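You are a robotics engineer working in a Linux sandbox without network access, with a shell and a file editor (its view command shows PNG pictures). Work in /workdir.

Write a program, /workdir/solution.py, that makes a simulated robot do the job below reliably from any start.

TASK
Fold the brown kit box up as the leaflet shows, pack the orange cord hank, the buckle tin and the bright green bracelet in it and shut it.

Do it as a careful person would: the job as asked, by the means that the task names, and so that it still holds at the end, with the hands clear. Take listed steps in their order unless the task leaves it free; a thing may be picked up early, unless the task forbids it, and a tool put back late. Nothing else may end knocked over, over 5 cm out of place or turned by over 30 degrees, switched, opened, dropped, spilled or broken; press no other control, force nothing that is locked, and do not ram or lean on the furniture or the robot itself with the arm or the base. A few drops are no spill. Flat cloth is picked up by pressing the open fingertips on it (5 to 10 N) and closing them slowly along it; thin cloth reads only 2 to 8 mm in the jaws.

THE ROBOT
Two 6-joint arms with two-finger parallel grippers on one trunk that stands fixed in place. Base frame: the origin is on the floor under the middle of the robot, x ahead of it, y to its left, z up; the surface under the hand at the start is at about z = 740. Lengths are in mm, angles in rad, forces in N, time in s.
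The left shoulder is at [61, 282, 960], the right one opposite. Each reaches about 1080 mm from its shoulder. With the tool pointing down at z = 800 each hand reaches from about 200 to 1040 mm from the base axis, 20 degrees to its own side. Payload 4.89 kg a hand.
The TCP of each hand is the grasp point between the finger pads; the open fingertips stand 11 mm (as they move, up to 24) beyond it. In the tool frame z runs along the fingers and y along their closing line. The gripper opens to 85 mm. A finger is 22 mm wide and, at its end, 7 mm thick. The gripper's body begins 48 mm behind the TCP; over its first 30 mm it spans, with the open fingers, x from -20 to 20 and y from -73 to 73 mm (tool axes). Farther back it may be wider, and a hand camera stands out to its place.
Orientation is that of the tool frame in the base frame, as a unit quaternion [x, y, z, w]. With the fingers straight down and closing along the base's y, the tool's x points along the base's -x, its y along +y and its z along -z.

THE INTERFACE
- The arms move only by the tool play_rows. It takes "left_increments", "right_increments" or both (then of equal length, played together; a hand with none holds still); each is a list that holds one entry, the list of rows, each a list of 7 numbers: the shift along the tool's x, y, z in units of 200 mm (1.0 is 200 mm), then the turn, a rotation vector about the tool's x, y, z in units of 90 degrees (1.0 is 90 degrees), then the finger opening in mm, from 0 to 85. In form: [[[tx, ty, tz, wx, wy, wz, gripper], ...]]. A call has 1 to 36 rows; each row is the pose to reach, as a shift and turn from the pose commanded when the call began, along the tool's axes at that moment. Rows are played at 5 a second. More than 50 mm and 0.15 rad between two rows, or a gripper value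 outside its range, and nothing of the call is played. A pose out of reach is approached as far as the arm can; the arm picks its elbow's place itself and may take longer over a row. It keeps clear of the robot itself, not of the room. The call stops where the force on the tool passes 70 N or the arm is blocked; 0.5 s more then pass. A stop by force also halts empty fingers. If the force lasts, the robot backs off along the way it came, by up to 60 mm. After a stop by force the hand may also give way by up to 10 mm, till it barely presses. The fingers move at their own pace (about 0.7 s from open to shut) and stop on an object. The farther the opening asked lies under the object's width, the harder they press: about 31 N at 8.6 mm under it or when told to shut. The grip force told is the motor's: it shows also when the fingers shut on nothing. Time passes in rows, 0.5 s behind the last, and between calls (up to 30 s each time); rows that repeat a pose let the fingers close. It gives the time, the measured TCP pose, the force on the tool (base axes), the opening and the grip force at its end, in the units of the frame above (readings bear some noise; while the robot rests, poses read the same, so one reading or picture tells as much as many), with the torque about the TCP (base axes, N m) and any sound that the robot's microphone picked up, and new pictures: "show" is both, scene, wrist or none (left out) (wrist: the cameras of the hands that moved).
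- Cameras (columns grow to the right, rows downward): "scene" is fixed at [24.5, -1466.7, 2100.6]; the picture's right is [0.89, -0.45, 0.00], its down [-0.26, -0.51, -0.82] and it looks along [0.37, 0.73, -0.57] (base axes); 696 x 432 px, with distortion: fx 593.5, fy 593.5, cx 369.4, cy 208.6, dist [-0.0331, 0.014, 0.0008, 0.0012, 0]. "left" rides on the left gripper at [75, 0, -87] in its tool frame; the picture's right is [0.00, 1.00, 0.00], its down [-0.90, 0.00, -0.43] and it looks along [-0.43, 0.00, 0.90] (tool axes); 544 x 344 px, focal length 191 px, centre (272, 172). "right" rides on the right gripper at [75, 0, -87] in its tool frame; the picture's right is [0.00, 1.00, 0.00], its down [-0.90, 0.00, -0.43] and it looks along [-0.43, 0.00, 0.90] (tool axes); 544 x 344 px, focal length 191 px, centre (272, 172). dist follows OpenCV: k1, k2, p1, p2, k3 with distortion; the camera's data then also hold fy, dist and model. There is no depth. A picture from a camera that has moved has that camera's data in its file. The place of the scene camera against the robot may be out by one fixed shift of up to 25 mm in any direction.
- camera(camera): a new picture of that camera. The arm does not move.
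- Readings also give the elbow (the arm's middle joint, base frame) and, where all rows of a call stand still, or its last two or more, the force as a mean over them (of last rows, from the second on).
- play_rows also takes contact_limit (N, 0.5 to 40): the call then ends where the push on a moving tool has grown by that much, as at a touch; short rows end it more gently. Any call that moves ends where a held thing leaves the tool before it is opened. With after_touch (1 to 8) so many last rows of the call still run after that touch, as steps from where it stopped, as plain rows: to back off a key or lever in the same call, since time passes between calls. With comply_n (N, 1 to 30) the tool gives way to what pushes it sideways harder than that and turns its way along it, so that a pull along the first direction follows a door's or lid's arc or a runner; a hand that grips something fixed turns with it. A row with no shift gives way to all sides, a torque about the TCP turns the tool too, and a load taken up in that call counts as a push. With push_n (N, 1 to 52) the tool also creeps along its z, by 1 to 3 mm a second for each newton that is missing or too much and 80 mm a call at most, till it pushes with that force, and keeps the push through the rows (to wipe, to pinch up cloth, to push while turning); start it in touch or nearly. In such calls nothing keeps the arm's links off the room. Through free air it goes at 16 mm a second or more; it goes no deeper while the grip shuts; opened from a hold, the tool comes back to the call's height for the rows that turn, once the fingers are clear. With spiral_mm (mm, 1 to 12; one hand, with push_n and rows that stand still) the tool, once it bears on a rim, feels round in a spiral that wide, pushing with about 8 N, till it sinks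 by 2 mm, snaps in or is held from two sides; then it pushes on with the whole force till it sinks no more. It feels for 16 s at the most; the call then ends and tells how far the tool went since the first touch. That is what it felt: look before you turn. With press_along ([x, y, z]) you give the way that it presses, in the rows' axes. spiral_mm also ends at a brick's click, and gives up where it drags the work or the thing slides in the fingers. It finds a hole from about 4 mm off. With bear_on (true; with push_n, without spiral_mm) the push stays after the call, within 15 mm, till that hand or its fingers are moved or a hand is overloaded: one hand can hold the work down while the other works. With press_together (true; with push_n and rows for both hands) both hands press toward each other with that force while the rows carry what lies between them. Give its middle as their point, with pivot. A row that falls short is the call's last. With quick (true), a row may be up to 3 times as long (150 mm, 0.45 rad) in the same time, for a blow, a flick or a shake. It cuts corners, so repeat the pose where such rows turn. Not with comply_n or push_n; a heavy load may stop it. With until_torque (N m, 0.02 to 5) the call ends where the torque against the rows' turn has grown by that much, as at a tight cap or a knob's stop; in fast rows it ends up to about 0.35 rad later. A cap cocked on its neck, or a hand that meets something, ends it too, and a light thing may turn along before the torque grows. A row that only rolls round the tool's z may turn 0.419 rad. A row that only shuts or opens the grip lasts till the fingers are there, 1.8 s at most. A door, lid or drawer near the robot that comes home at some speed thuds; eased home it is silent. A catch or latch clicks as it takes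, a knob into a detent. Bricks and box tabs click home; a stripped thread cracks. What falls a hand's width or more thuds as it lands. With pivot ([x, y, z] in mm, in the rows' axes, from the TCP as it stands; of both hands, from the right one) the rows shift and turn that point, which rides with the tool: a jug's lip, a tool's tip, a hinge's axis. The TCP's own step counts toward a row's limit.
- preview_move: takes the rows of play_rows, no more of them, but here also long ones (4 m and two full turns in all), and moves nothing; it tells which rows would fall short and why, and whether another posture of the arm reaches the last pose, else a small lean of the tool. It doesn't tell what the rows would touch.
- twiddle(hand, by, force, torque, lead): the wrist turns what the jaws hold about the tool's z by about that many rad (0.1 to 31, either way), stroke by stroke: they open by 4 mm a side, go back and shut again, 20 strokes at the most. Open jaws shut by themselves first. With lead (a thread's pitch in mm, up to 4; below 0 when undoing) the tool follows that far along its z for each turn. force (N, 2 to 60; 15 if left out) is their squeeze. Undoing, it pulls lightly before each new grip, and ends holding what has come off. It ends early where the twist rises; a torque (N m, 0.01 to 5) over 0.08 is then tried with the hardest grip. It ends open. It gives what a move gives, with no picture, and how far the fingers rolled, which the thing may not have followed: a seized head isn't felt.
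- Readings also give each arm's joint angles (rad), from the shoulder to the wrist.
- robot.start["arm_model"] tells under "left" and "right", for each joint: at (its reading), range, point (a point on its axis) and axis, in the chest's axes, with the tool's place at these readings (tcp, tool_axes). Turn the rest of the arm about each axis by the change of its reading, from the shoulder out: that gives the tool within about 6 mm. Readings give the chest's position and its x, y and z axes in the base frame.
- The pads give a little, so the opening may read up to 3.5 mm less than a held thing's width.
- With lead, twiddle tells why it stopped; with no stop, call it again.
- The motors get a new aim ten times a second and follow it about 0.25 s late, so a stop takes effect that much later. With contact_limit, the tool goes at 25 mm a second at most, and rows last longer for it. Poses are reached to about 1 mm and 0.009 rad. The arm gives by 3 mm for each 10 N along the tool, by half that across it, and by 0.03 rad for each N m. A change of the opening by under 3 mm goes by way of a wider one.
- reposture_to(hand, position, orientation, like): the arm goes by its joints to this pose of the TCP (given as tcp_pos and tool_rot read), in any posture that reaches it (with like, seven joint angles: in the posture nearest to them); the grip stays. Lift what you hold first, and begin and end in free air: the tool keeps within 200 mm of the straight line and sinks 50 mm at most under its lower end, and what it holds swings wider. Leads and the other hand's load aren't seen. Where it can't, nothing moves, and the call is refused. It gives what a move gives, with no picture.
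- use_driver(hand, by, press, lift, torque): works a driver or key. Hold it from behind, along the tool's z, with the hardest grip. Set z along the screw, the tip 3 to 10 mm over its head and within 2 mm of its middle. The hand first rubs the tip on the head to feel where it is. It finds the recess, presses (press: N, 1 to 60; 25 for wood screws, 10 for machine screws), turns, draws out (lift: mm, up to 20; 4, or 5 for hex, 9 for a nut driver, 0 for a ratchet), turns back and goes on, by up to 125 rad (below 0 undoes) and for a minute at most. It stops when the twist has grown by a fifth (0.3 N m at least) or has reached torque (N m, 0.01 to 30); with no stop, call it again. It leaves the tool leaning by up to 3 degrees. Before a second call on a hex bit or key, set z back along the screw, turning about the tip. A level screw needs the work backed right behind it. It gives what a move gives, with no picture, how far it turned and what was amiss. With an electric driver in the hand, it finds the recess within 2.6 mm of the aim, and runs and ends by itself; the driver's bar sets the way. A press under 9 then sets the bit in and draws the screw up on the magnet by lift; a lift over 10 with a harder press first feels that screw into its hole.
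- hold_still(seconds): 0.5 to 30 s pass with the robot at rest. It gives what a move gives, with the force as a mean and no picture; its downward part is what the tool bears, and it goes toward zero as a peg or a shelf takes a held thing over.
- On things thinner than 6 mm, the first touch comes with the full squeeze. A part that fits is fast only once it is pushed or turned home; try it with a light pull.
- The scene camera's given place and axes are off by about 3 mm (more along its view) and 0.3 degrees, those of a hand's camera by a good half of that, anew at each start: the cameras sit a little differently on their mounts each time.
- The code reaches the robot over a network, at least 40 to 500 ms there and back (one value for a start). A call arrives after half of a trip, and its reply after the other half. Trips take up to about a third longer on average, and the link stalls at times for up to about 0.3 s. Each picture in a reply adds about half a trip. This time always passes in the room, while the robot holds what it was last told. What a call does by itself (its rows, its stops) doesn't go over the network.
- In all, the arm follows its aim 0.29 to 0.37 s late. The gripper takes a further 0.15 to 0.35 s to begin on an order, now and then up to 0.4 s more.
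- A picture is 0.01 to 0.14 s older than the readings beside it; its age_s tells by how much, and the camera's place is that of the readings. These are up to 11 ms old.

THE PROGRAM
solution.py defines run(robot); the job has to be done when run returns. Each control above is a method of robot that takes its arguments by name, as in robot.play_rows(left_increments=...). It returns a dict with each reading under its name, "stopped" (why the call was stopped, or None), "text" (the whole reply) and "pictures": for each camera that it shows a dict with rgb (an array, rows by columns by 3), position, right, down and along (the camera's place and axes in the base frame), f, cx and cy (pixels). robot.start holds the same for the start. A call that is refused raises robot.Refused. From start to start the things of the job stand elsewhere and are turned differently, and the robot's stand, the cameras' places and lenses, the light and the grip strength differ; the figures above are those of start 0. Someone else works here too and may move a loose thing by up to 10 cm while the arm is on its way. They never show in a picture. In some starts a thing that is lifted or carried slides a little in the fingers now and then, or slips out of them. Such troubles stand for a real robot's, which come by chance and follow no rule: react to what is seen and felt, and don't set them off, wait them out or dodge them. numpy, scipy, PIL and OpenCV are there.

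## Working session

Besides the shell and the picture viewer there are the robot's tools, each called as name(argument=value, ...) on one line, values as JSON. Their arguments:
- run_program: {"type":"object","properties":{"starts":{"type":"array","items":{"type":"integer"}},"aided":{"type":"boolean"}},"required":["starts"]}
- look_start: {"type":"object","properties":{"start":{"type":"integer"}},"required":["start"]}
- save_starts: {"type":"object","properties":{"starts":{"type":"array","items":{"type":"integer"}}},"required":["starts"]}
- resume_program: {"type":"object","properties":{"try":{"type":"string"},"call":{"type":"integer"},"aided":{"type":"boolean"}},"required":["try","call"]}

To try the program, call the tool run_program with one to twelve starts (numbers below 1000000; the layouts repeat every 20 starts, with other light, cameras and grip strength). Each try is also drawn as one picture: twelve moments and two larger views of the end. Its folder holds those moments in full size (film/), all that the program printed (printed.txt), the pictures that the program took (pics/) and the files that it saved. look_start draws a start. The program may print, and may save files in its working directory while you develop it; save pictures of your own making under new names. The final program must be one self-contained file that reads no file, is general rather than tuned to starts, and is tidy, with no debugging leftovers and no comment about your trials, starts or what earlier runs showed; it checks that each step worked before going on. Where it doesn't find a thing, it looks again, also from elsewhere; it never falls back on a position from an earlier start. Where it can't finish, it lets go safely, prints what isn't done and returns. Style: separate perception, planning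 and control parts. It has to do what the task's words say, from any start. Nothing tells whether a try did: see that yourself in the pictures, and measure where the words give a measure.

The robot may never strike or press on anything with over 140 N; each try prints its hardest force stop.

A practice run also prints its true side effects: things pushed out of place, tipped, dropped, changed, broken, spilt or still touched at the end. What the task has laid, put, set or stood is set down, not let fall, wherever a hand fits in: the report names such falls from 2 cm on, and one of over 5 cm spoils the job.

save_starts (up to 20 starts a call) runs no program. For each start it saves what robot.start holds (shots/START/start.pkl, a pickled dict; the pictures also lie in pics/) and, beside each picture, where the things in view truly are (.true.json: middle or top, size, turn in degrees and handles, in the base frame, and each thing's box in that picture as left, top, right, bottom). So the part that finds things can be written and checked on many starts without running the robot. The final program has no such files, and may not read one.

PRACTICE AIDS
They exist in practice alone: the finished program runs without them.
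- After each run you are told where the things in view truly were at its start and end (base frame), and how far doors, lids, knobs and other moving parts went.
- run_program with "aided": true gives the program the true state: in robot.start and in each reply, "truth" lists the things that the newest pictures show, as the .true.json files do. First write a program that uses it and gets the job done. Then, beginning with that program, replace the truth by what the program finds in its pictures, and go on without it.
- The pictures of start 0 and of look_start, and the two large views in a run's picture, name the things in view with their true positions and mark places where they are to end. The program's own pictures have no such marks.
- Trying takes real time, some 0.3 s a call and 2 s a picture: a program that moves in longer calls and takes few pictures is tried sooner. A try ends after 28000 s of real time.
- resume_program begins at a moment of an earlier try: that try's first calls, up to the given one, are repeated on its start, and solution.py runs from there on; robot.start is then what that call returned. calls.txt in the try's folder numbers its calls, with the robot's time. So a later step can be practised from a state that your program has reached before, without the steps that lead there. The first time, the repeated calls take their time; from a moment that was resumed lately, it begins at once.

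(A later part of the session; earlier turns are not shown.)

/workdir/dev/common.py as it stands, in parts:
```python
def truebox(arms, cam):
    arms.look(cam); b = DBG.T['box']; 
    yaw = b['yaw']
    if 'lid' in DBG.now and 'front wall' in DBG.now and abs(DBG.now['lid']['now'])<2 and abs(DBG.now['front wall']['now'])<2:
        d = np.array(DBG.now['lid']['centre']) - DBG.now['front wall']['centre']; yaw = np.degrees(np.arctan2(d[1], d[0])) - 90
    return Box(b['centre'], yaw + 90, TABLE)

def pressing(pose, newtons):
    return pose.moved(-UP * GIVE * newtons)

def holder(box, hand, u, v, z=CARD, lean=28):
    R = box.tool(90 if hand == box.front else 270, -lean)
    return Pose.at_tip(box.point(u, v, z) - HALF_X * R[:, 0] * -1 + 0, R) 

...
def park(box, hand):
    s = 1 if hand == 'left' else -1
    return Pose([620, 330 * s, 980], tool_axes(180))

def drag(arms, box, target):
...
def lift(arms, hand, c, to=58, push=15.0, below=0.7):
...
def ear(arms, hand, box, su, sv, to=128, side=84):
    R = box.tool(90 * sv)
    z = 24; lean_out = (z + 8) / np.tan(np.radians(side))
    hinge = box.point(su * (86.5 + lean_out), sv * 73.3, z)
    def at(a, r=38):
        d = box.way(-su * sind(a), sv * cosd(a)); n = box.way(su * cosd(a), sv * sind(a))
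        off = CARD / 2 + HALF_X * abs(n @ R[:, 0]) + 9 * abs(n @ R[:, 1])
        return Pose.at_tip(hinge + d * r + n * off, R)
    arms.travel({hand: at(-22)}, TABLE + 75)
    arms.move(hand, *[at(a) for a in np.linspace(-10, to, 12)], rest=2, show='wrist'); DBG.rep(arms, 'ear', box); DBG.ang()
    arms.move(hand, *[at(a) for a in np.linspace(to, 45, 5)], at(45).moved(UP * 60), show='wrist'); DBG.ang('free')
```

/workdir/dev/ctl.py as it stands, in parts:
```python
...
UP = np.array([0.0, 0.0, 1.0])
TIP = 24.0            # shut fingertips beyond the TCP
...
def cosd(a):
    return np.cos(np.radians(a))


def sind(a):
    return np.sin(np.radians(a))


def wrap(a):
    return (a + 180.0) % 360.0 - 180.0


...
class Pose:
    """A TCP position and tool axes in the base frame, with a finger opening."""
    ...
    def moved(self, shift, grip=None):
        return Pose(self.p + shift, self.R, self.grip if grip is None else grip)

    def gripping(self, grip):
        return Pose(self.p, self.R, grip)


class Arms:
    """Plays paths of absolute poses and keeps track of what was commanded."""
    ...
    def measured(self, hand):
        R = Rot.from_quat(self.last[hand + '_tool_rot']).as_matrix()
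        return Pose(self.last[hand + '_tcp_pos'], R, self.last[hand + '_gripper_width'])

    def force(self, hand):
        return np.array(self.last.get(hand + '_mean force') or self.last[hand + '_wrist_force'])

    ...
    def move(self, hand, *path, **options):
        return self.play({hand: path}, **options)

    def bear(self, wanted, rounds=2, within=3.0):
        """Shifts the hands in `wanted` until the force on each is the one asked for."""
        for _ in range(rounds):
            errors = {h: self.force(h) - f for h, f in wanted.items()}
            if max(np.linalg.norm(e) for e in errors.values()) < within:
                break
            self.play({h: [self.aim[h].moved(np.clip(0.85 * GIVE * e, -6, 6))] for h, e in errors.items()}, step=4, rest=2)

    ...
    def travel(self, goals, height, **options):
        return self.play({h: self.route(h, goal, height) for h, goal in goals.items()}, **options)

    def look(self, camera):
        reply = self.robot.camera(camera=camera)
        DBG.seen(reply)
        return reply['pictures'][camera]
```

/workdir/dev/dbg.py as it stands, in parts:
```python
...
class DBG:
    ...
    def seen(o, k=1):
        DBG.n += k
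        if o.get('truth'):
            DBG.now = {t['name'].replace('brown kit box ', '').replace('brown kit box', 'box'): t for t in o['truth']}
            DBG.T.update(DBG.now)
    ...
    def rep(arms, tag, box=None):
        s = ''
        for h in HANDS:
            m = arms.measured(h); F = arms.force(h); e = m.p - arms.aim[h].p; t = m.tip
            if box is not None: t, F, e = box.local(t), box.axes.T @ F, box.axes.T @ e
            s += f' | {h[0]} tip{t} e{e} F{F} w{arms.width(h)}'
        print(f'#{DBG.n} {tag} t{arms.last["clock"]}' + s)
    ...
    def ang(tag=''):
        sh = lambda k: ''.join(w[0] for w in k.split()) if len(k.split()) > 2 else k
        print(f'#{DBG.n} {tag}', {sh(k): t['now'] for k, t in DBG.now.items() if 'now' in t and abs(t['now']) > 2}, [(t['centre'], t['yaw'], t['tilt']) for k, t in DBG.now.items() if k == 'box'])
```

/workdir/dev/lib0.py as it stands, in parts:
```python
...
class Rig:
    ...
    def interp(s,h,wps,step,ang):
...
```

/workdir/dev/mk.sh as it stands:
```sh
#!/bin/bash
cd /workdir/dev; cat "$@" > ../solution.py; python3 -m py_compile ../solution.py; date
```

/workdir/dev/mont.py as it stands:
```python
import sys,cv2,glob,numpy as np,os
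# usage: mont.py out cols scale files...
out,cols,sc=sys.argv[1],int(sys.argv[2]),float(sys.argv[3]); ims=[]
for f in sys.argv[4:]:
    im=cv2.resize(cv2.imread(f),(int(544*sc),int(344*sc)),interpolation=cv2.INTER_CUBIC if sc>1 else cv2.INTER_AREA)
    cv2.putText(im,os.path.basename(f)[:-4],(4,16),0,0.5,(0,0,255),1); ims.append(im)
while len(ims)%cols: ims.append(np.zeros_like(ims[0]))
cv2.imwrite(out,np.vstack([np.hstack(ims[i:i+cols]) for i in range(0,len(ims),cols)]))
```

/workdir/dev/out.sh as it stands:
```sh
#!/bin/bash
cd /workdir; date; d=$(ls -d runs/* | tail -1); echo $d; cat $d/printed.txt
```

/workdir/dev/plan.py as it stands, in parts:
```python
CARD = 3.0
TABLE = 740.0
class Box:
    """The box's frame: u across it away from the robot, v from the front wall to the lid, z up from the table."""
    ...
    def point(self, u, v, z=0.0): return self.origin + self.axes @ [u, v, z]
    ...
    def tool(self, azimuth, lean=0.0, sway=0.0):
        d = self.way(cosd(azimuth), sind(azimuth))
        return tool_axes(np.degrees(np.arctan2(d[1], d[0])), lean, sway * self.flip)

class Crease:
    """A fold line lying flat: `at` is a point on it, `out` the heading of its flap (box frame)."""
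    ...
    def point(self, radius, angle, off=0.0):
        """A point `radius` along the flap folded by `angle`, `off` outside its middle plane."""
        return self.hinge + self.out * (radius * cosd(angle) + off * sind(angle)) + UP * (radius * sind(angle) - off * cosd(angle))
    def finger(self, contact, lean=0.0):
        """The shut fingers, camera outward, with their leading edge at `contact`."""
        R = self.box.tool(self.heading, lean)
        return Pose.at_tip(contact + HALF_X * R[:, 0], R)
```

View /workdir/tmp/a.png

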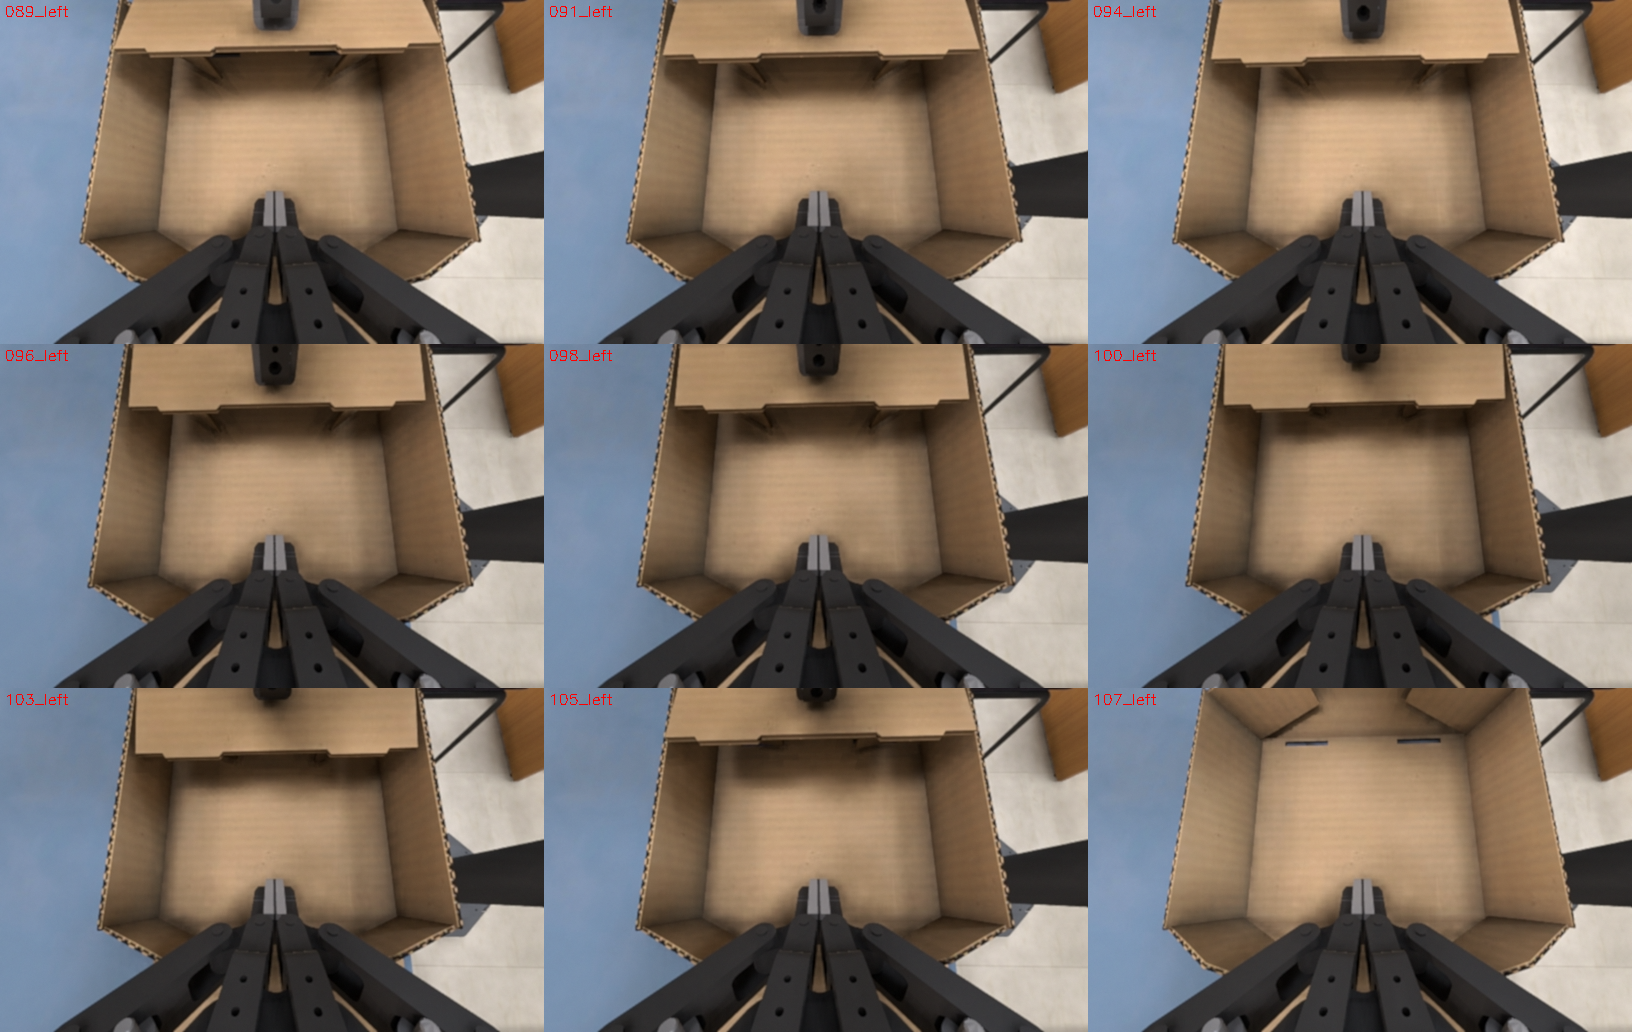

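```bash
cd /workdir; cat >> dev/common.py <<'EOF'
def resync(arms, hand):
    m=arms.measured(hand); F=arms.force(hand)
    if np.linalg.norm(F)>5:
        arms.move(hand, m.moved(UP*30).gripping(0), step=10); arms.aim[hand]=arms.measured(hand).gripping(0)
def reach_of(opening):
    s = sind(-5.4) + opening / 2 / 57.15
    return TIP - 57.15 * (cosd(5.4) - np.sqrt(1 - s * s))
def pinch(box, outer, inner):
    outer, inner = np.array(outer, float), np.array(inner, float)
    d = inner - outer; s = float(np.linalg.norm(d)); lam = np.degrees(np.arctan2(d[1], d[0]))
    R = box.tool(180, 0, lam)
    mid = box.point(0, *(outer + inner) / 2)
    return Pose(mid - reach_of(s) * R[:, 2], R, s)
def inner_point(phi, r):
    a2=min(phi,90)
    h = np.array([-76.5 + 6.8 * sind(a2), 48.5 + 6.8 * cosd(a2)])
    return h + r * np.array([sind(phi), cosd(phi)]) + 1.5 * np.array([-cosd(phi), sind(phi)])
def overfold2(arms, hand, c, start, to, radius, dwell=10):
    path = [c.finger(c.point(c.length + 8, 0, -3))]
    drop = c.length * sind(72) - 0.62 * radius
    for a in np.linspace(start, 72, 5):
        p = c.point(c.length, a, CARD / 2) - UP * drop; p[2] = max(p[2], c.box.origin[2] + 4)
        path.append(c.finger(p))
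    path.append(c.finger(c.point(0.65 * radius, 90, CARD / 2)))
    path += [c.finger(c.point(np.interp(a, [90, 130], [0.65 * radius, radius]), a, CARD / 2)) for a in np.linspace(105, to, 7)]
    arms.move(hand, *path, step=8, rest=dwell, show='wrist'); DBG.rep(arms, 'over', c.box); DBG.ang()
    arms.move(hand, *[c.finger(c.point(radius, a, CARD / 2)) for a in np.linspace(to, 110, 4)], c.finger(c.point(radius, 70, CARD)), c.finger(c.point(radius, 70, CARD) + UP * 60), step=15, show='wrist'); DBG.ang('free')
def hold2(arms, box, hand, u, v, newtons, lean=35, height=110):
    p = holder(box, hand, u, v, lean=lean)
    arms.travel({hand: p.moved(UP * 15)}, TABLE + height)
    arms.move(hand, p.moved(UP * 3), pressing(p, newtons), step=4, rest=2); arms.bear({hand: UP * newtons})
def front_roll(arms, box):
    F,L=box.front,box.back
    def see(tag):
        DBG.rep(arms,tag,box); arms.look(L); DBG.ang()
    c = Crease(box, (0, -76.5), 270, 98.5)
    edge = c.point(c.length, 0, CARD / 2 + 0.7)
    arms.travel({F: c.finger(edge + c.out * 9 + UP * 12)}, TABLE + 110)
    arms.move(F, c.finger(edge + c.out * 7), c.finger(edge + c.out * 4), step=4)
    bite=3.6
    arms.move(F, c.finger(edge - c.out * bite), step=3, rest=3); DBG.rep(arms,'bite',box)
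    path=[c.finger(c.point(c.length - bite, a, CARD / 2) - UP * 0.7) for a in np.linspace(0, 40, 9)[1:]]
    path+=[c.finger(box.point(0,v,z)) for v,z in ((-135,64),(-110,66),(-80,66))]
    arms.move(F,*path,step=12,rest=2); see('lifted')
    arms.move(F,c.finger(box.point(0,-175,66)),step=25)
    up=inner_point(70,30)+[-3,0]; lo=np.array([-82,27.])
    a=pinch(box,lo+[-110,-12],up+[-110,-12])
    arms.travel({F:a},TABLE+60)
    arms.move(F,pinch(box,lo+[-50,-10],up+[-50,-10]),pinch(box,lo+[-20,-4],up+[-20,-4]),pinch(box,lo,up),step=10,insist=True); see('c')
    for phi,r,z,v in ((90,32,24,-81),(120,33,20,-80),(150,33,18,-79),(180,33,15,-78)):
        st=arms.move(F,pinch(box,[v,z],inner_point(phi,r)),step=4,turn=0.06,rest=2,insist=True); see('phi %d'%phi)
        if st or np.linalg.norm(arms.force(F))>30: break
    else:
        arms.move(F,arms.aim[F].gripping(0),rest=3,insist=True); see('squeeze'); print(arms.last['text'][:200])
        arms.move(F,arms.aim[F].gripping(25),rest=3,insist=True); see('open')
    arms.move(F,arms.aim[F].moved(UP*80),insist=True); see('off')
EOF
cat > dev/e9.py <<'EOF'
def run(robot):
    arms = Arms(robot); DBG.seen(robot.start, 0)
    b = DBG.T['box']; box = Box(b['centre'], b['yaw'] + 90, TABLE)
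    for _ in range(3):
        drag(arms, box, Box([678, 0], 90 * box.flip, TABLE))
        box = truebox(arms, box.front); print(box.origin, box.heading)
        if abs(box.origin[0]-678)<8 and abs(wrap(box.heading-90*box.flip))<3: break
    F, L = box.front, box.back
    arms.travel({L: park(box, L)}, TABLE + 110)
    hold2(arms, box, F, 0, -28, 40)
    for su in (-1, 1):
        c = Crease(box, (su * 86.5, 30), 90 - 90 * su, 47)
        lift(arms, L, c, below=3 if su<0 else 0.7)
        overfold2(arms, L, Crease(box, (su * 86.5, 40), 90 - 90 * su, 47), 28, 164, 36)
    for su in (1, -1): ear(arms, L, box, su, 1, side=90)
    arms.travel({F: park(box, F)}, TABLE + 110)
    hold2(arms, box, L, 0, 62, 30)
    for su in (1, -1): ear(arms, F, box, su, -1, side=90)
    arms.look(L); DBG.ang()
    front_roll(arms, box)
EOF
sed -i 's/arms.travel({hand: at(-22)}, TABLE + 75)/arms.travel({hand: at(-55)}, TABLE + 75)/; s/np.linspace(-10, to, 12)/np.linspace(-45, to, 14)/' dev/common.py
dev/mk.sh ctl.py dbg.py plan.py common.py e9.py
```

```text
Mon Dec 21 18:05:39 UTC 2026
```

run_program(starts=[4], aided=true)

```text
start 4: the program ran to its end; ended at 171 s after 61 calls; force stops 1, the hardest at 70 N; side effects: kit box is still touched; picture: runs/012_start4/film.png
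truly, at the start (base frame, mm): brown kit box middle [810.0, -25.0, 741.0], turned 7.0 degrees; orange cord hank middle [893.0, 331.0, 750.0], turned -47.0 degrees; brown kit box inside top [809.0, -24.0, 743.0], turned 7.0 degrees; buckle tin middle [967.0, -237.0, 749.0], turned -52.0 degrees; bright green bracelet middle [784.0, -339.0, 749.0], turned -34.0 degrees; brown kit box left lid wing middle [686.0, 159.0, 741.0], turned to 0.0 degrees (shut 90.0, open 0.0); brown kit box left back ear middle [688.0, 60.0, 741.0], turned to 0.0 degrees (shut 90.0, open 0.0); brown kit box left side middle [700.0, -39.0, 741.0], turned to 0.0 degrees (shut 90.0, open 0.0); brown kit box lid middle [785.0, 168.0, 741.0], turned to 0.0 degrees (shut 90.0, open 0.0); brown kit box lid flap middle [774.0, 258.0, 741.0], turned to 0.0 degrees (shut 90.0, open 0.0); brown kit box back wall middle [797.0, 74.0, 741.0], turned to -0.0 degrees (shut 90.0, open 0.0); brown kit box left front ear middle [713.0, -141.0, 741.0], turned to -0.0 degrees (shut 90.0, open 0.0)
truly, at the end (base frame, mm): brown kit box middle [676.0, -1.0, 741.0], turned 1.0 degrees; orange cord hank middle [893.0, 331.0, 750.0], turned -47.0 degrees; brown kit box inside top [676.0, 1.0, 743.0], turned 1.0 degrees; buckle tin middle [967.0, -237.0, 749.0], turned -52.0 degrees; bright green bracelet middle [784.0, -339.0, 749.0], turned -34.0 degrees; brown kit box back wall middle [674.0, 99.0, 741.0], turned to 0.2 degrees (shut 90.0, open 0.0); brown kit box right back ear middle [743.0, 88.0, 768.0], turned to 55.3 degrees (shut 90.0, open 0.0); brown kit box inner wall middle [677.0, -104.0, 807.0], turned to 2.9 degrees (shut 90.0, open 0.0); brown kit box wall top middle [677.0, -108.0, 781.0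], turned to 45.8 degrees (shut 90.0, open 0.0); brown kit box left back ear middle [580.0, 96.0, 764.0], turned to -12.6 degrees (shut 90.0, open 0.0); brown kit box right side middle [766.0, 0.0, 765.0], turned to 81.0 degrees (shut 90.0, open 0.0); brown kit box front wall middle [677.0, -93.0, 760.0], turned to 50.0 degrees (shut 90.0, open 0.0); brown kit box right front ear middle [739.0, -78.0, 769.0], turned to 79.8 degrees (shut 90.0, open 0.0); brown kit box left side middle [587.0, -2.0, 765.0], turned to 84.6 degrees (shut 90.0, open 0.0); brown kit box left front ear middle [617.0, -79.0, 768.0], turned to 82.7 degrees (shut 90.0, open 0.0); brown kit box lid middle [673.0, 194.0, 742.0], turned to -0.2 degrees (shut 90.0, open 0.0)
truly, parts that move: brown kit box left lid wing turns from 90 (shut) to 0 (open) degrees: 0 at the start, 0 to 0.6 on the way, 0.6 at the end; brown kit box left back ear turns from 90 (shut) to 0 (open) degrees: 0 at the start, -67.6 to 0.1 on the way, -12.6 at the end; brown kit box left side turns from 90 (shut) to 0 (open) degrees: 0 at the start, -0.3 to 157.6 on the way, 84.6 at the end; brown kit box lid turns from 90 (shut) to 0 (open) degrees: 0 at the start, -0.2 to 0.3 on the way, -0.2 at the end; brown kit box lid flap turns from 90 (shut) to 0 (open) degrees: 0 at the start, 0 to 0.4 on the way, 0.3 at the end; brown kit box back wall turns from 90 (shut) to 0 (open) degrees: -0 at the start, -0.4 to 0.5 on the way, 0.2 at the end; brown kit box left front ear turns from 90 (shut) to 0 (open) degrees: -0 at the start, -67.7 to 122.9 on the way, 82.7 at the end; brown kit box front wall turns from 90 (shut) to 0 (open) degrees: -0 at the start, -0.1 to 93 on the way, 50 at the end
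'rfe': 66.1, 'lbe': -12.6, 'right side': 78.3, 'left side': 85.2} [([675.0, -2.0, 741.0], 1.0, 0)]
#44 ear t140.3 | l tip[-0.3 53.2  8.7] e[ 2.2  0.2 13.8] F[ 0.9 -0.6 27.3] w0.0 | r tip[-46.7 -62.5  23.5] e[ 0.2 -0.1 -0.5] F[-0.1 -0.6  0.4] w0.1
#44  {'lfe': 122.4, 'rbe': 55.4, 'left side': 88.6, 'lbe': -12.6, 'right side': 78.3, 'rfe': 66.1} [([675.0, -2.0, 741.0], 1.0, 0)]
#45 free {'rbe': 55.4, 'lfe': 63.9, 'lbe': -12.6, 'right side': 78.3, 'left side': 83.4, 'rfe': 66.1} [([675.0, -2.0, 741.0], 1.0, 0)]
#46  {'rbe': 55.4, 'lfe': 63.9, 'lbe': -12.6, 'right side': 78.3, 'left side': 83.4, 'rfe': 66.1} [([675.0, -2.0, 741.0], 1.0, 0)]
#49 bite t149.1 | l tip[-0.4 53.6  8.7] e[ 2.1  0.6 13.8] F[ 1.   0.2 27.3] w0.0 | r tip[  -0.3 -186.9    0. ] e[-0.3 -4.1  0.7] F[ -0.6 -11.8   2.7] w0.1
#50 lifted t153.6 | l tip[-0.2 54.3  8.6] e[ 2.3  1.3 13.7] F[-0.5  1.2 27.9] w0.0 | r tip[ -0.6 -91.2  66.2] e[-0.6 -0.1  0.2] F[-0.7 -2.3  1.3] w0.1
#51  {'inner wall': 11.5, 'wall top': 83.2, 'rbe': 55.4, 'front wall': 41.7, 'rfe': 71.2, 'lfe': 71.2, 'lbe': -12.6, 'right side': 75.5, 'left side': 75.5} [([675.0, -1.0, 741.0], 1.0, 0)]
#54 c t163.7 | l tip[-0.1 54.3  8.6] e[ 2.4  1.3 13.7] F[-0.4  1.1 29. ] w0.0 | r tip[ -0.4 -61.8  42.2] e[-0.4 -0.4 -0.1] F[-0.3 -1.7  2.1] w51.9
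#55  {'wall top': 74.5, 'inner wall': 6.4, 'front wall': 81.2, 'rbe': 55.3, 'rfe': 106.9, 'lfe': 105.8, 'lbe': -12.6, 'right side': 77.2, 'left side': 77.8} [([675.0, -1.0, 741.0], 1.0, 0)]
#56 phi 90 t166.0 | l tip[-0.1 54.3  8.6] e[ 2.4  1.3 13.7] F[ 0.1  1.2 27.3] w0.0 | r tip[ -0.1 -58.6  37.5] e[-0.1 -1.1  3.3] F[-3.6 -3.4  8.1] w51.9
#57  {'wall top': 73.4, 'inner wall': 7.0, 'front wall': 93.0, 'rbe': 55.3, 'rfe': 123.5, 'lfe': 122.2, 'lbe': -12.6, 'right side': 83.0, 'left side': 83.2} [([675.0, -1.0, 741.0], 1.0, 0)]
#58 phi 120 t169.0 | l tip[-0.1 54.3  8.6] e[ 2.4  1.3 13.7] F[ 1.5  0.6 26.3] w0.0 | r tip[  0.1 -56.9  40.8] e[-0.   1.9 15.7] F[-8.7  0.9 33.2] w47.9
#59  {'wall top': 71.0, 'inner wall': 15.2, 'front wall': 92.4, 'rbe': 55.3, 'rfe': 124.2, 'lfe': 122.9, 'lbe': -12.6, 'right side': 84.7, 'left side': 84.8} [([676.0, -1.0, 741.0], 1.0, 0)]
#60 off t170.5 | l tip[-0.  54.3  8.6] e[ 2.5  1.3 13.7] F[-0.5  1.1 27.2] w0.0 | r tip[ -1.3 -59.  104.2] e[-1.4  0.6 -0.6] F[-0.4  0.4  0.1] w42.5
#61  {'rbe': 55.3, 'inner wall': 2.9, 'wall top': 45.8, 'lbe': -12.6, 'right side': 81.0, 'front wall': 50.0, 'rfe': 79.8, 'left side': 84.6, 'lfe': 82.7} [([676.0, -1.0, 741.0], 1.0, 0)]
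```

```bash
cd /workdir; dev/out.sh | cut -c1-300 | head -62
```

```text
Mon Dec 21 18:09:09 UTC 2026
runs/012_start4
#2 press t6.6 | l tip[  0.6 218.7   5. ] e[ 0.4 -0.6  8.2] F[-2.4 -1.3 16.1] w0.0 | r tip[ -0.5 -89.4   5. ] e[-0.6  0.1  8.2] F[-3.7  0.2 13.9] w0.1
#3 dragged t11.1 | l tip[  4.4 219.9   5.1] e[4.  0.5 8.3] F[ 5.1 -0.9 18.4] w0.0 | r tip[  4.3 -90.2   5.1] e[ 3.9 -0.8  8.3] F[ 6.5 -2.3 15.5] w0.1
[698.  -3. 740.] 92.52326623350295
#7 press t18.3 | l tip[  0.1 219.5   5.2] e[0.  0.  8.4] F[-3.8 -0.5 16.9] w0.0 | r tip[ -0.5 -89.2   5. ] e[-0.5  0.1  8.2] F[-3.8 -0.3 15.2] w0.1
#8 dragged t22.7 | l tip[  3.5 218.8   5.3] e[ 3.2 -0.4  8.4] F[ 4.5 -2.  16.3] w0.0 | r tip[  3.8 -89.7   5.2] e[ 3.4 -0.3  8.4] F[ 6.3  0.3 14.3] w0.1
[681.  -1. 740.] 90.19356608626323
#17 table t42.5 | l tip[-149.    29.5   -2.8] e[-0.5 -0.5  0.2] F[-0.3 -0.8 -0.7] w0.0 | r tip[  0.4 -19.1   8.6] e[ 3.8 -0.2 19.6] F[ 3.   0.7 39.8] w0.1
#18 bite 6.0 t44.8 | l tip[-144.3   30.    -3.1] e[-5.4 -0.  -0.1] F[-14.4   0.6   2.5] w0.0 | r tip[  0.4 -19.1   8.6] e[ 3.8 -0.2 19.6] F[ 2.9  0.1 38.6] w0.1
#19 lifted t47.6 | l tip[-122.3   29.4   34. ] e[-1.7 -0.6  1.5] F[-7.6  0.9  3.2] w0.0 | r tip[  0.7 -19.    8.7] e[ 4.1 -0.2 19.6] F[ 3.2  1.3 38.8] w0.1
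#19  {'left side': 58.6} [([681.0, -1.0, 741.0], 0.0, 0)]
#20 free {'left side': 26.4} [([681.0, -1.0, 741.0], 0.0, 0)]
#21 over t58.3 | l tip[-64.7  39.4  15.6] e[-1.3 -0.6  2.7] F[-14.3   2.5  12.5] w0.0 | r tip[  1.  -19.1   8.7] e[ 4.4 -0.3 19.6] F[ 4.1  0.1 38.5] w0.1
#21  {'lbe': -67.3, 'left side': 157.6, 'lfe': -67.4} [([682.0, -1.0, 741.0], 0.0, 0)]
#22 free {'left side': 85.1, 'lbe': -32.2, 'lfe': -32.2} [([682.0, -1.0, 741.0], 0.0, 0)]
#24 table t69.6 | l tip[149.1  29.5   0. ] e[ 0.6 -0.4  0.7] F[-0.1 -0.8  0.4] w0.0 | r tip[  0.9 -19.2   8.6] e[ 4.3 -0.3 19.6] F[ 3.8 -0.8 39.4] w0.1
#25 bite 6.0 t71.8 | l tip[143.4  31.2   1. ] e[4.5 1.2 1.7] F[13.8  0.7  0. ] w0.0 | r tip[ -0.4 -18.8   8.5] e[ 3.1  0.1 19.5] F[-1.2 -0.6 40.7] w0.1
#26 lifted t74.7 | l tip[123.3  30.7  38.3] e[2.6 0.7 3.5] F[7.1 1.9 4.2] w0.0 | r tip[ -0.6 -18.7   8.5] e[ 2.9  0.1 19.5] F[-1.3 -1.5 41. ] w0.1
#26  {'right side': 56.8, 'left side': 85.1, 'lfe': -32.2, 'lbe': -32.2} [([680.0, -1.0, 741.0], 0.0, 0)]
#27 free {'right side': 25.2, 'left side': 85.1, 'lfe': -32.2, 'lbe': -32.2} [([680.0, -1.0, 741.0], 0.0, 0)]
#28 over t84.4 | l tip[67.1 39.9 21.1] e[3.5 0.1 8.2] F[ 8.1 -0.9 12.9] w0.0 | r tip[ -0.7 -18.7   8.5] e[ 2.8  0.1 19.5] F[-1.2 -0.6 40. ] w0.1
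#28  {'right side': 147.4, 'rbe': -29.7, 'left side': 85.1, 'rfe': -29.8, 'lfe': -32.2, 'lbe': -32.2} [([680.0, -1.0, 741.0], 0.0, 0)]
#29 free {'left side': 85.1, 'right side': 81.0, 'rbe': -11.7, 'rfe': -11.8, 'lfe': -32.2, 'lbe': -32.2} [([680.0, -1.0, 741.0], 0.0, 0)]
#31 ear t94.7 | l tip[52.6 87.7 29.1] e[0. 0. 0.] F[0.1 0.4 0.8] w0.0 | r tip[ -2.9 -25.6   9. ] e[0. 0. 0.] F[-1.9  1.   3.7] w0.1
#31  {'rbe': 79.9, 'right side': 80.3, 'left side': 84.9, 'rfe': -11.7, 'lfe': -32.1} [([675.0, -9.0, 741.0], 4.0, 0)]
#32 free {'rbe': 56.1, 'right side': 78.3, 'left side': 84.9, 'rfe': -11.7, 'lfe': -32.1} [([675.0, -9.0, 741.0], 4.0, 0)]
#34 ear t103.6 | l tip[-44.9  65.   31.7] e[1.7 2.6 7.7] F[-0.5  8.3 18.2] w0.0 | r tip[ -3.1 -26.4   8.9] e[-0.2 -0.7  0. ] F[-0.1 -1.6  2.5] w0.1
#34  {'left side': 137.1, 'right side': 78.2, 'lfe': -30.8, 'rbe': 55.7, 'rfe': -11.7} [([695.0, -41.0, 741.0], 1.0, 0)]
#35 free {'lbe': -12.6, 'right side': 78.2, 'left side': 85.4, 'rfe': -11.7, 'lfe': -30.7, 'rbe': 55.4} [([675.0, -2.0, 741.0], 1.0, 0)]
#41 ear t130.5 | l tip[-0.3 53.2  8.7] e[ 2.2  0.2 13.8] F[ 1.  -0.4 27.6] w0.0 | r tip[ 46.9 -63.3  23.2] e[ 0.  -0.9 -0.8] F[-0.5 -0.4  0.4] w0.1
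#41  {'rfe': 126.5, 'rbe': 55.4, 'right side': 83.1, 'lbe': -12.6, 'left side': 85.2, 'lfe': -30.7} [([675.0, -2.0, 741.0], 1.0, 0)]
#42 free {'rbe': 55.4, 'rfe': 66.1, 'lbe': -12.6, 'right side': 78.3, 'left side': 85.2} [([675.0, -2.0, 741.0], 1.0, 0)]
#44 ear t140.3 | l tip[-0.3 53.2  8.7] e[ 2.2  0.2 13.8] F[ 0.9 -0.6 27.3] w0.0 | r tip[-46.7 -62.5  23.5] e[ 0.2 -0.1 -0.5] F[-0.1 -0.6  0.4] w0.1
#44  {'lfe': 122.4, 'rbe': 55.4, 'left side': 88.6, 'lbe': -12.6, 'right side': 78.3, 'rfe': 66.1} [([675.0, -2.0, 741.0], 1.0, 0)]
#45 free {'rbe': 55.4, 'lfe': 63.9, 'lbe': -12.6, 'right side': 78.3, 'left side': 83.4, 'rfe': 66.1} [([675.0, -2.0, 741.0], 1.0, 0)]
#46  {'rbe': 55.4, 'lfe': 63.9, 'lbe': -12.6, 'right side': 78.3, 'left side': 83.4, 'rfe': 66.1} [([675.0, -2.0, 741.0], 1.0, 0)]
#49 bite t149.1 | l tip[-0.4 53.6  8.7] e[ 2.1  0.6 13.8] F[ 1.   0.2 27.3] w0.0 | r tip[  -0.3 -186.9    0. ] e[-0.3 -4.1  0.7] F[ -0.6 -11.8   2.7] w0.1
#50 lifted t153.6 | l tip[-0.2 54.3  8.6] e[ 2.3  1.3 13.7] F[-0.5  1.2 27.9] w0.0 | r tip[ -0.6 -91.2  66.2] e[-0.6 -0.1  0.2] F[-0.7 -2.3  1.3] w0.1
#51  {'inner wall': 11.5, 'wall top': 83.2, 'rbe': 55.4, 'front wall': 41.7, 'rfe': 71.2, 'lfe': 71.2, 'lbe': -12.6, 'right side': 75.5, 'left side': 75.5} [([675.0, -1.0, 741.0], 1.0, 0)]
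#54 c t163.7 | l tip[-0.1 54.3  8.6] e[ 2.4  1.3 13.7] F[-0.4  1.1 29. ] w0.0 | r tip[ -0.4 -61.8  42.2] e[-0.4 -0.4 -0.1] F[-0.3 -1.7  2.1] w51.9
#55  {'wall top': 74.5, 'inner wall': 6.4, 'front wall': 81.2, 'rbe': 55.3, 'rfe': 106.9, 'lfe': 105.8, 'lbe': -12.6, 'right side': 77.2, 'left side': 77.8} [([675.0, -1.0, 741.0], 1.0, 0)]
#56 phi 90 t166.0 | l tip[-0.1 54.3  8.6] e[ 2.4  1.3 13.7] F[ 0.1  1.2 27.3] w0.0 | r tip[ -0.1 -58.6  37.5] e[-0.1 -1.1  3.3] F[-3.6 -3.4  8.1] w51.9
#57  {'wall top': 73.4, 'inner wall': 7.0, 'front wall': 93.0, 'rbe': 55.3, 'rfe': 123.5, 'lfe': 122.2, 'lbe': -12.6, 'right side': 83.0, 'left side': 83.2} [([675.0, -1.0, 741.0], 1.0, 0)]
#58 phi 120 t169.0 | l tip[-0.1 54.3  8.6] e[ 2.4  1.3 13.7] F[ 1.5  0.6 26.3] w0.0 | r tip[  0.1 -56.9  40.8] e[-0.   1.9 15.7] F[-8.7  0.9 33.2] w47.9
#59  {'wall top': 71.0, 'inner wall': 15.2, 'front wall': 92.4, 'rbe': 55.3, 'rfe': 124.2, 'lfe': 122.9, 'lbe': -12.6, 'right side': 84.7, 'left side': 84.8} [([676.0, -1.0, 741.0], 1.0, 0)]
#60 off t170.5 | l tip[-0.  54.3  8.6] e[ 2.5  1.3 13.7] F[-0.5  1.1 27.2] w0.0 | r tip[ -1.3 -59.  104.2] e[-1.4  0.6 -0.6] F[-0.4  0.4  0.1] w42.5
#61  {'rbe': 55.3, 'inner wall': 2.9, 'wall top': 45.8, 'lbe': -12.6, 'right side': 81.0, 'front wall': 50.0, 'rfe': 79.8, 'left side': 84.6, 'lfe': 82.7} [([676.0, -1.0, 741.0], 1.0, 0)]
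```

```bash
cd /workdir; sed -n 28,36p runs/012_start4/calls.txt | cut -c1-400; ls runs/012_start4/pics runs/012_start4/film | tr '\n' ' '; python3 dev/mont.py tmp/a.png 3 1 $(ls runs/012_start4/pics/0[234]*left.png | head -15)
```

```text
28 84.4 s play_rows
29 87.3 s play_rows
30 91.2 s play_rows
31 94.7 s play_rows
32 97.0 s play_rows
33 99.5 s play_rows
34 103.6 s play_rows
35 105.9 s play_rows
36 110.1 s play_rows
runs/012_start4/film: 00_0s.png 01_14s.png 02_29s.png 03_41s.png 04_58s.png 05_75s.png 06_91s.png 07_104s.png 08_118s.png 09_136s.png 10_154s.png 11_171s.png  runs/012_start4/pics: 000_left.json 000_left.png 000_right.json 000_right.png 000_scene.json 000_scene.png 007_right.json 007_right.png 013_right.json 013_right.png 025_left.json 025_left.png 027_left.json 027_left.png 028_left.json 028_left.png 030_left.json 030_left.png 035_left.json 035_left.png 037_left.json 037_left.png 038_left.json 038_left.png 040_left.json 040_left.png 043_left.json 043_left.png 044_left.json 044_left.png 047_left.json 047_left.png 049_left.json 049_left.png 058_right.json 058_right.png 059_right.json 059_right.png 062_right.json 062_right.png 063_right.json 063_right.png 064_left.json 064_left.png 071_left.json 071_left.png 076_left.json 076_left.png 078_left.json 078_left.png 080_left.json 080_left.png 082_left.json 082_left.png 
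```

View /workdir/tmp/a.png

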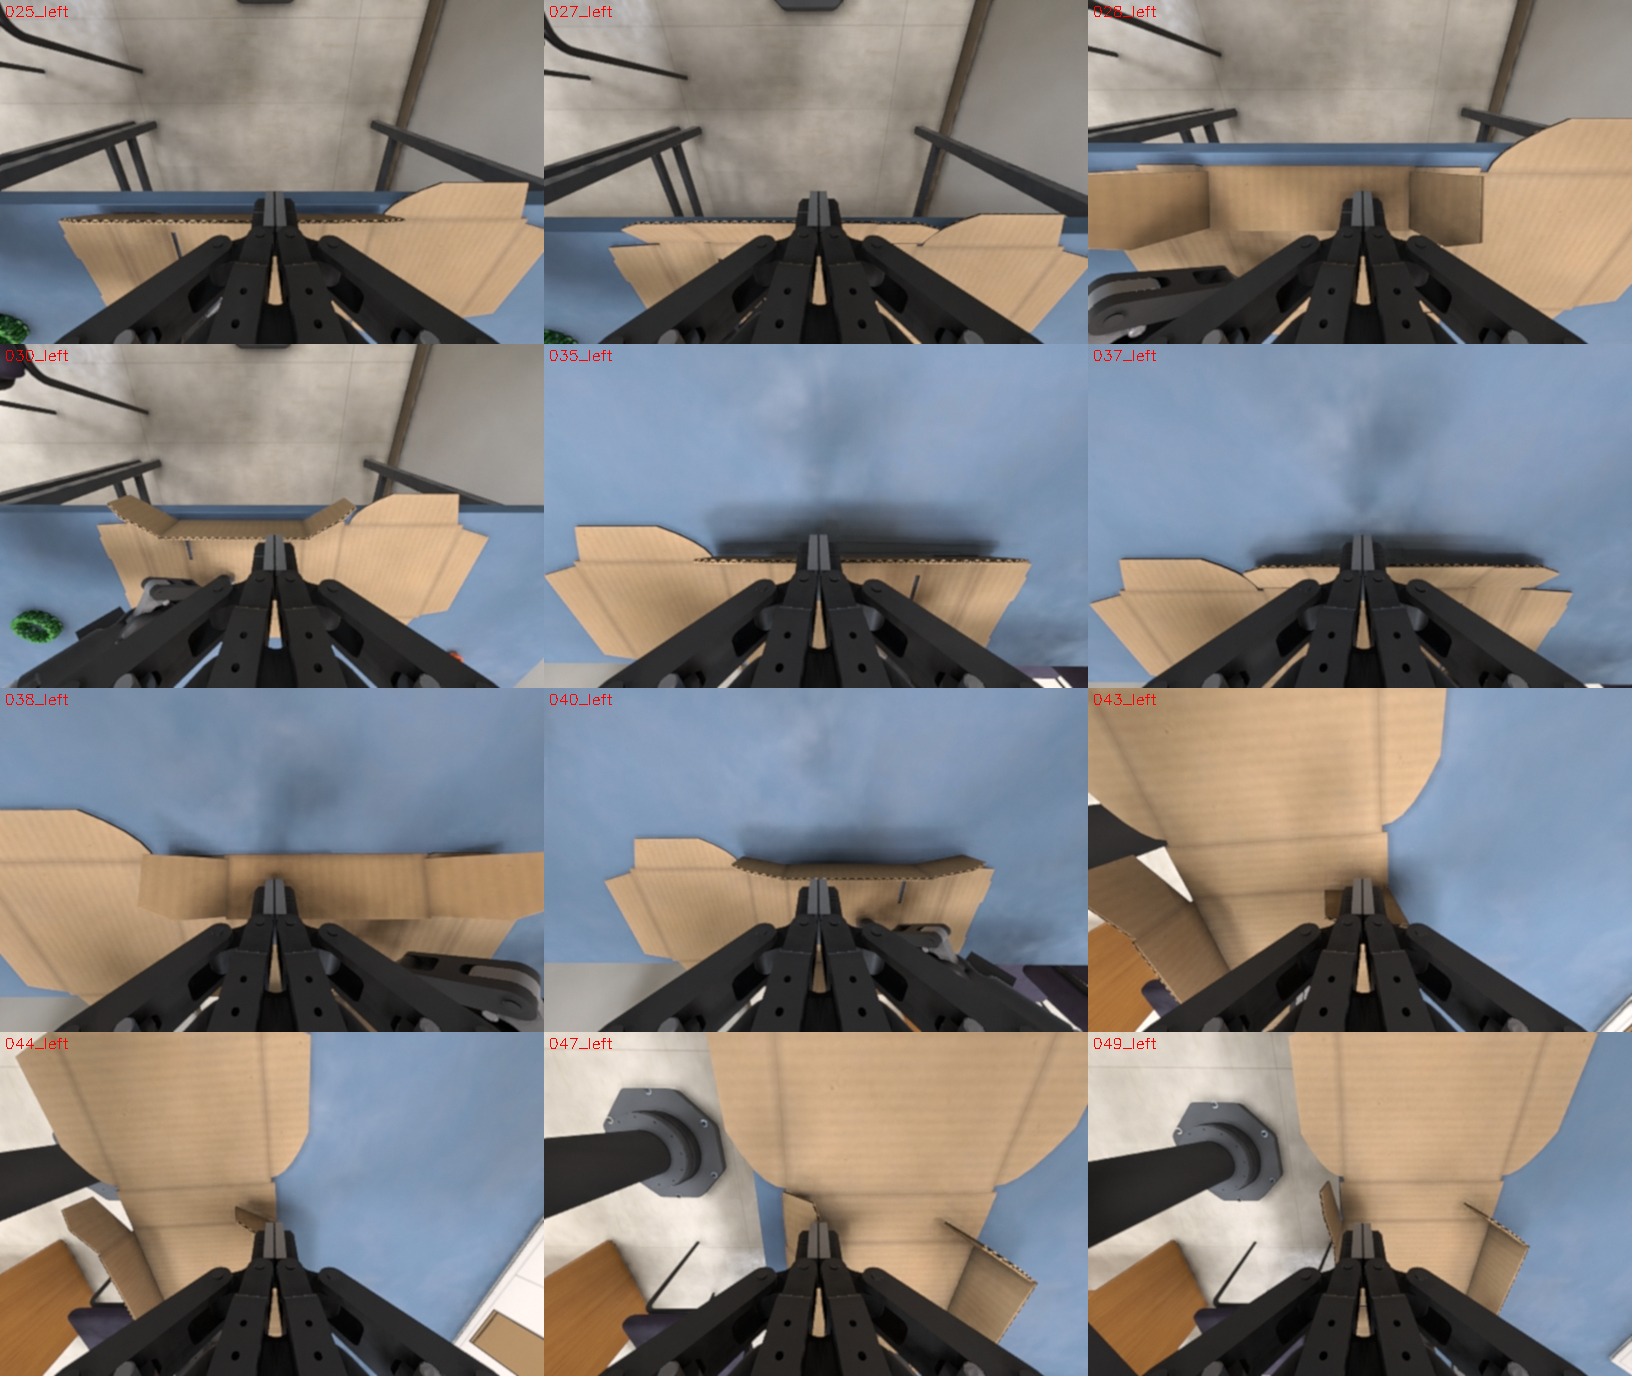

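```bash
cd /workdir; grep -n "ear t" runs/008_start4/printed.txt | cut -c1-250; python3 dev/mont.py tmp/a.png 2 1.2 runs/012_start4/film/0[5678]*.png
```

```text
24:#31 ear t91.0 | l tip[50.2 61.5 23.1] e[-0.  -0.8 -0.9] F[-0.   0.5  0.5] w0.0 | r tip[-0.3 -9.9  7.1] e[ 3.1  0.4 19.9] F[-3.4 -0.6 41. ] w0.1
27:#34 ear t100.4 | l tip[-50.4  61.8  24.4] e[-0.1 -0.4  0.4] F[0.2 0.5 0.1] w0.0 | r tip[-0.2 -9.9  7.1] e[ 3.2  0.4 19.9] F[-3.2 -0.3 40.9] w0.1
31:#42 ear t127.5 | l tip[-0.2  5.3  7.6] e[ 2.3 -0.6 12.5] F[-0.9 -0.1 24.2] w0.0 | r tip[ 49.5 -62.1  25.3] e[-0.9  0.2  1.3] F[-0.2 -0.3  0.5] w0.1
34:#45 ear t137.7 | l tip[-0.1  5.3  7.6] e[ 2.4 -0.6 12.5] F[-1.  0. 24.] w0.0 | r tip[-49.7 -62.4  24.1] e[ 0.4 -0.1  0.1] F[ 0.2 -0.6  0.5] w0.1
```

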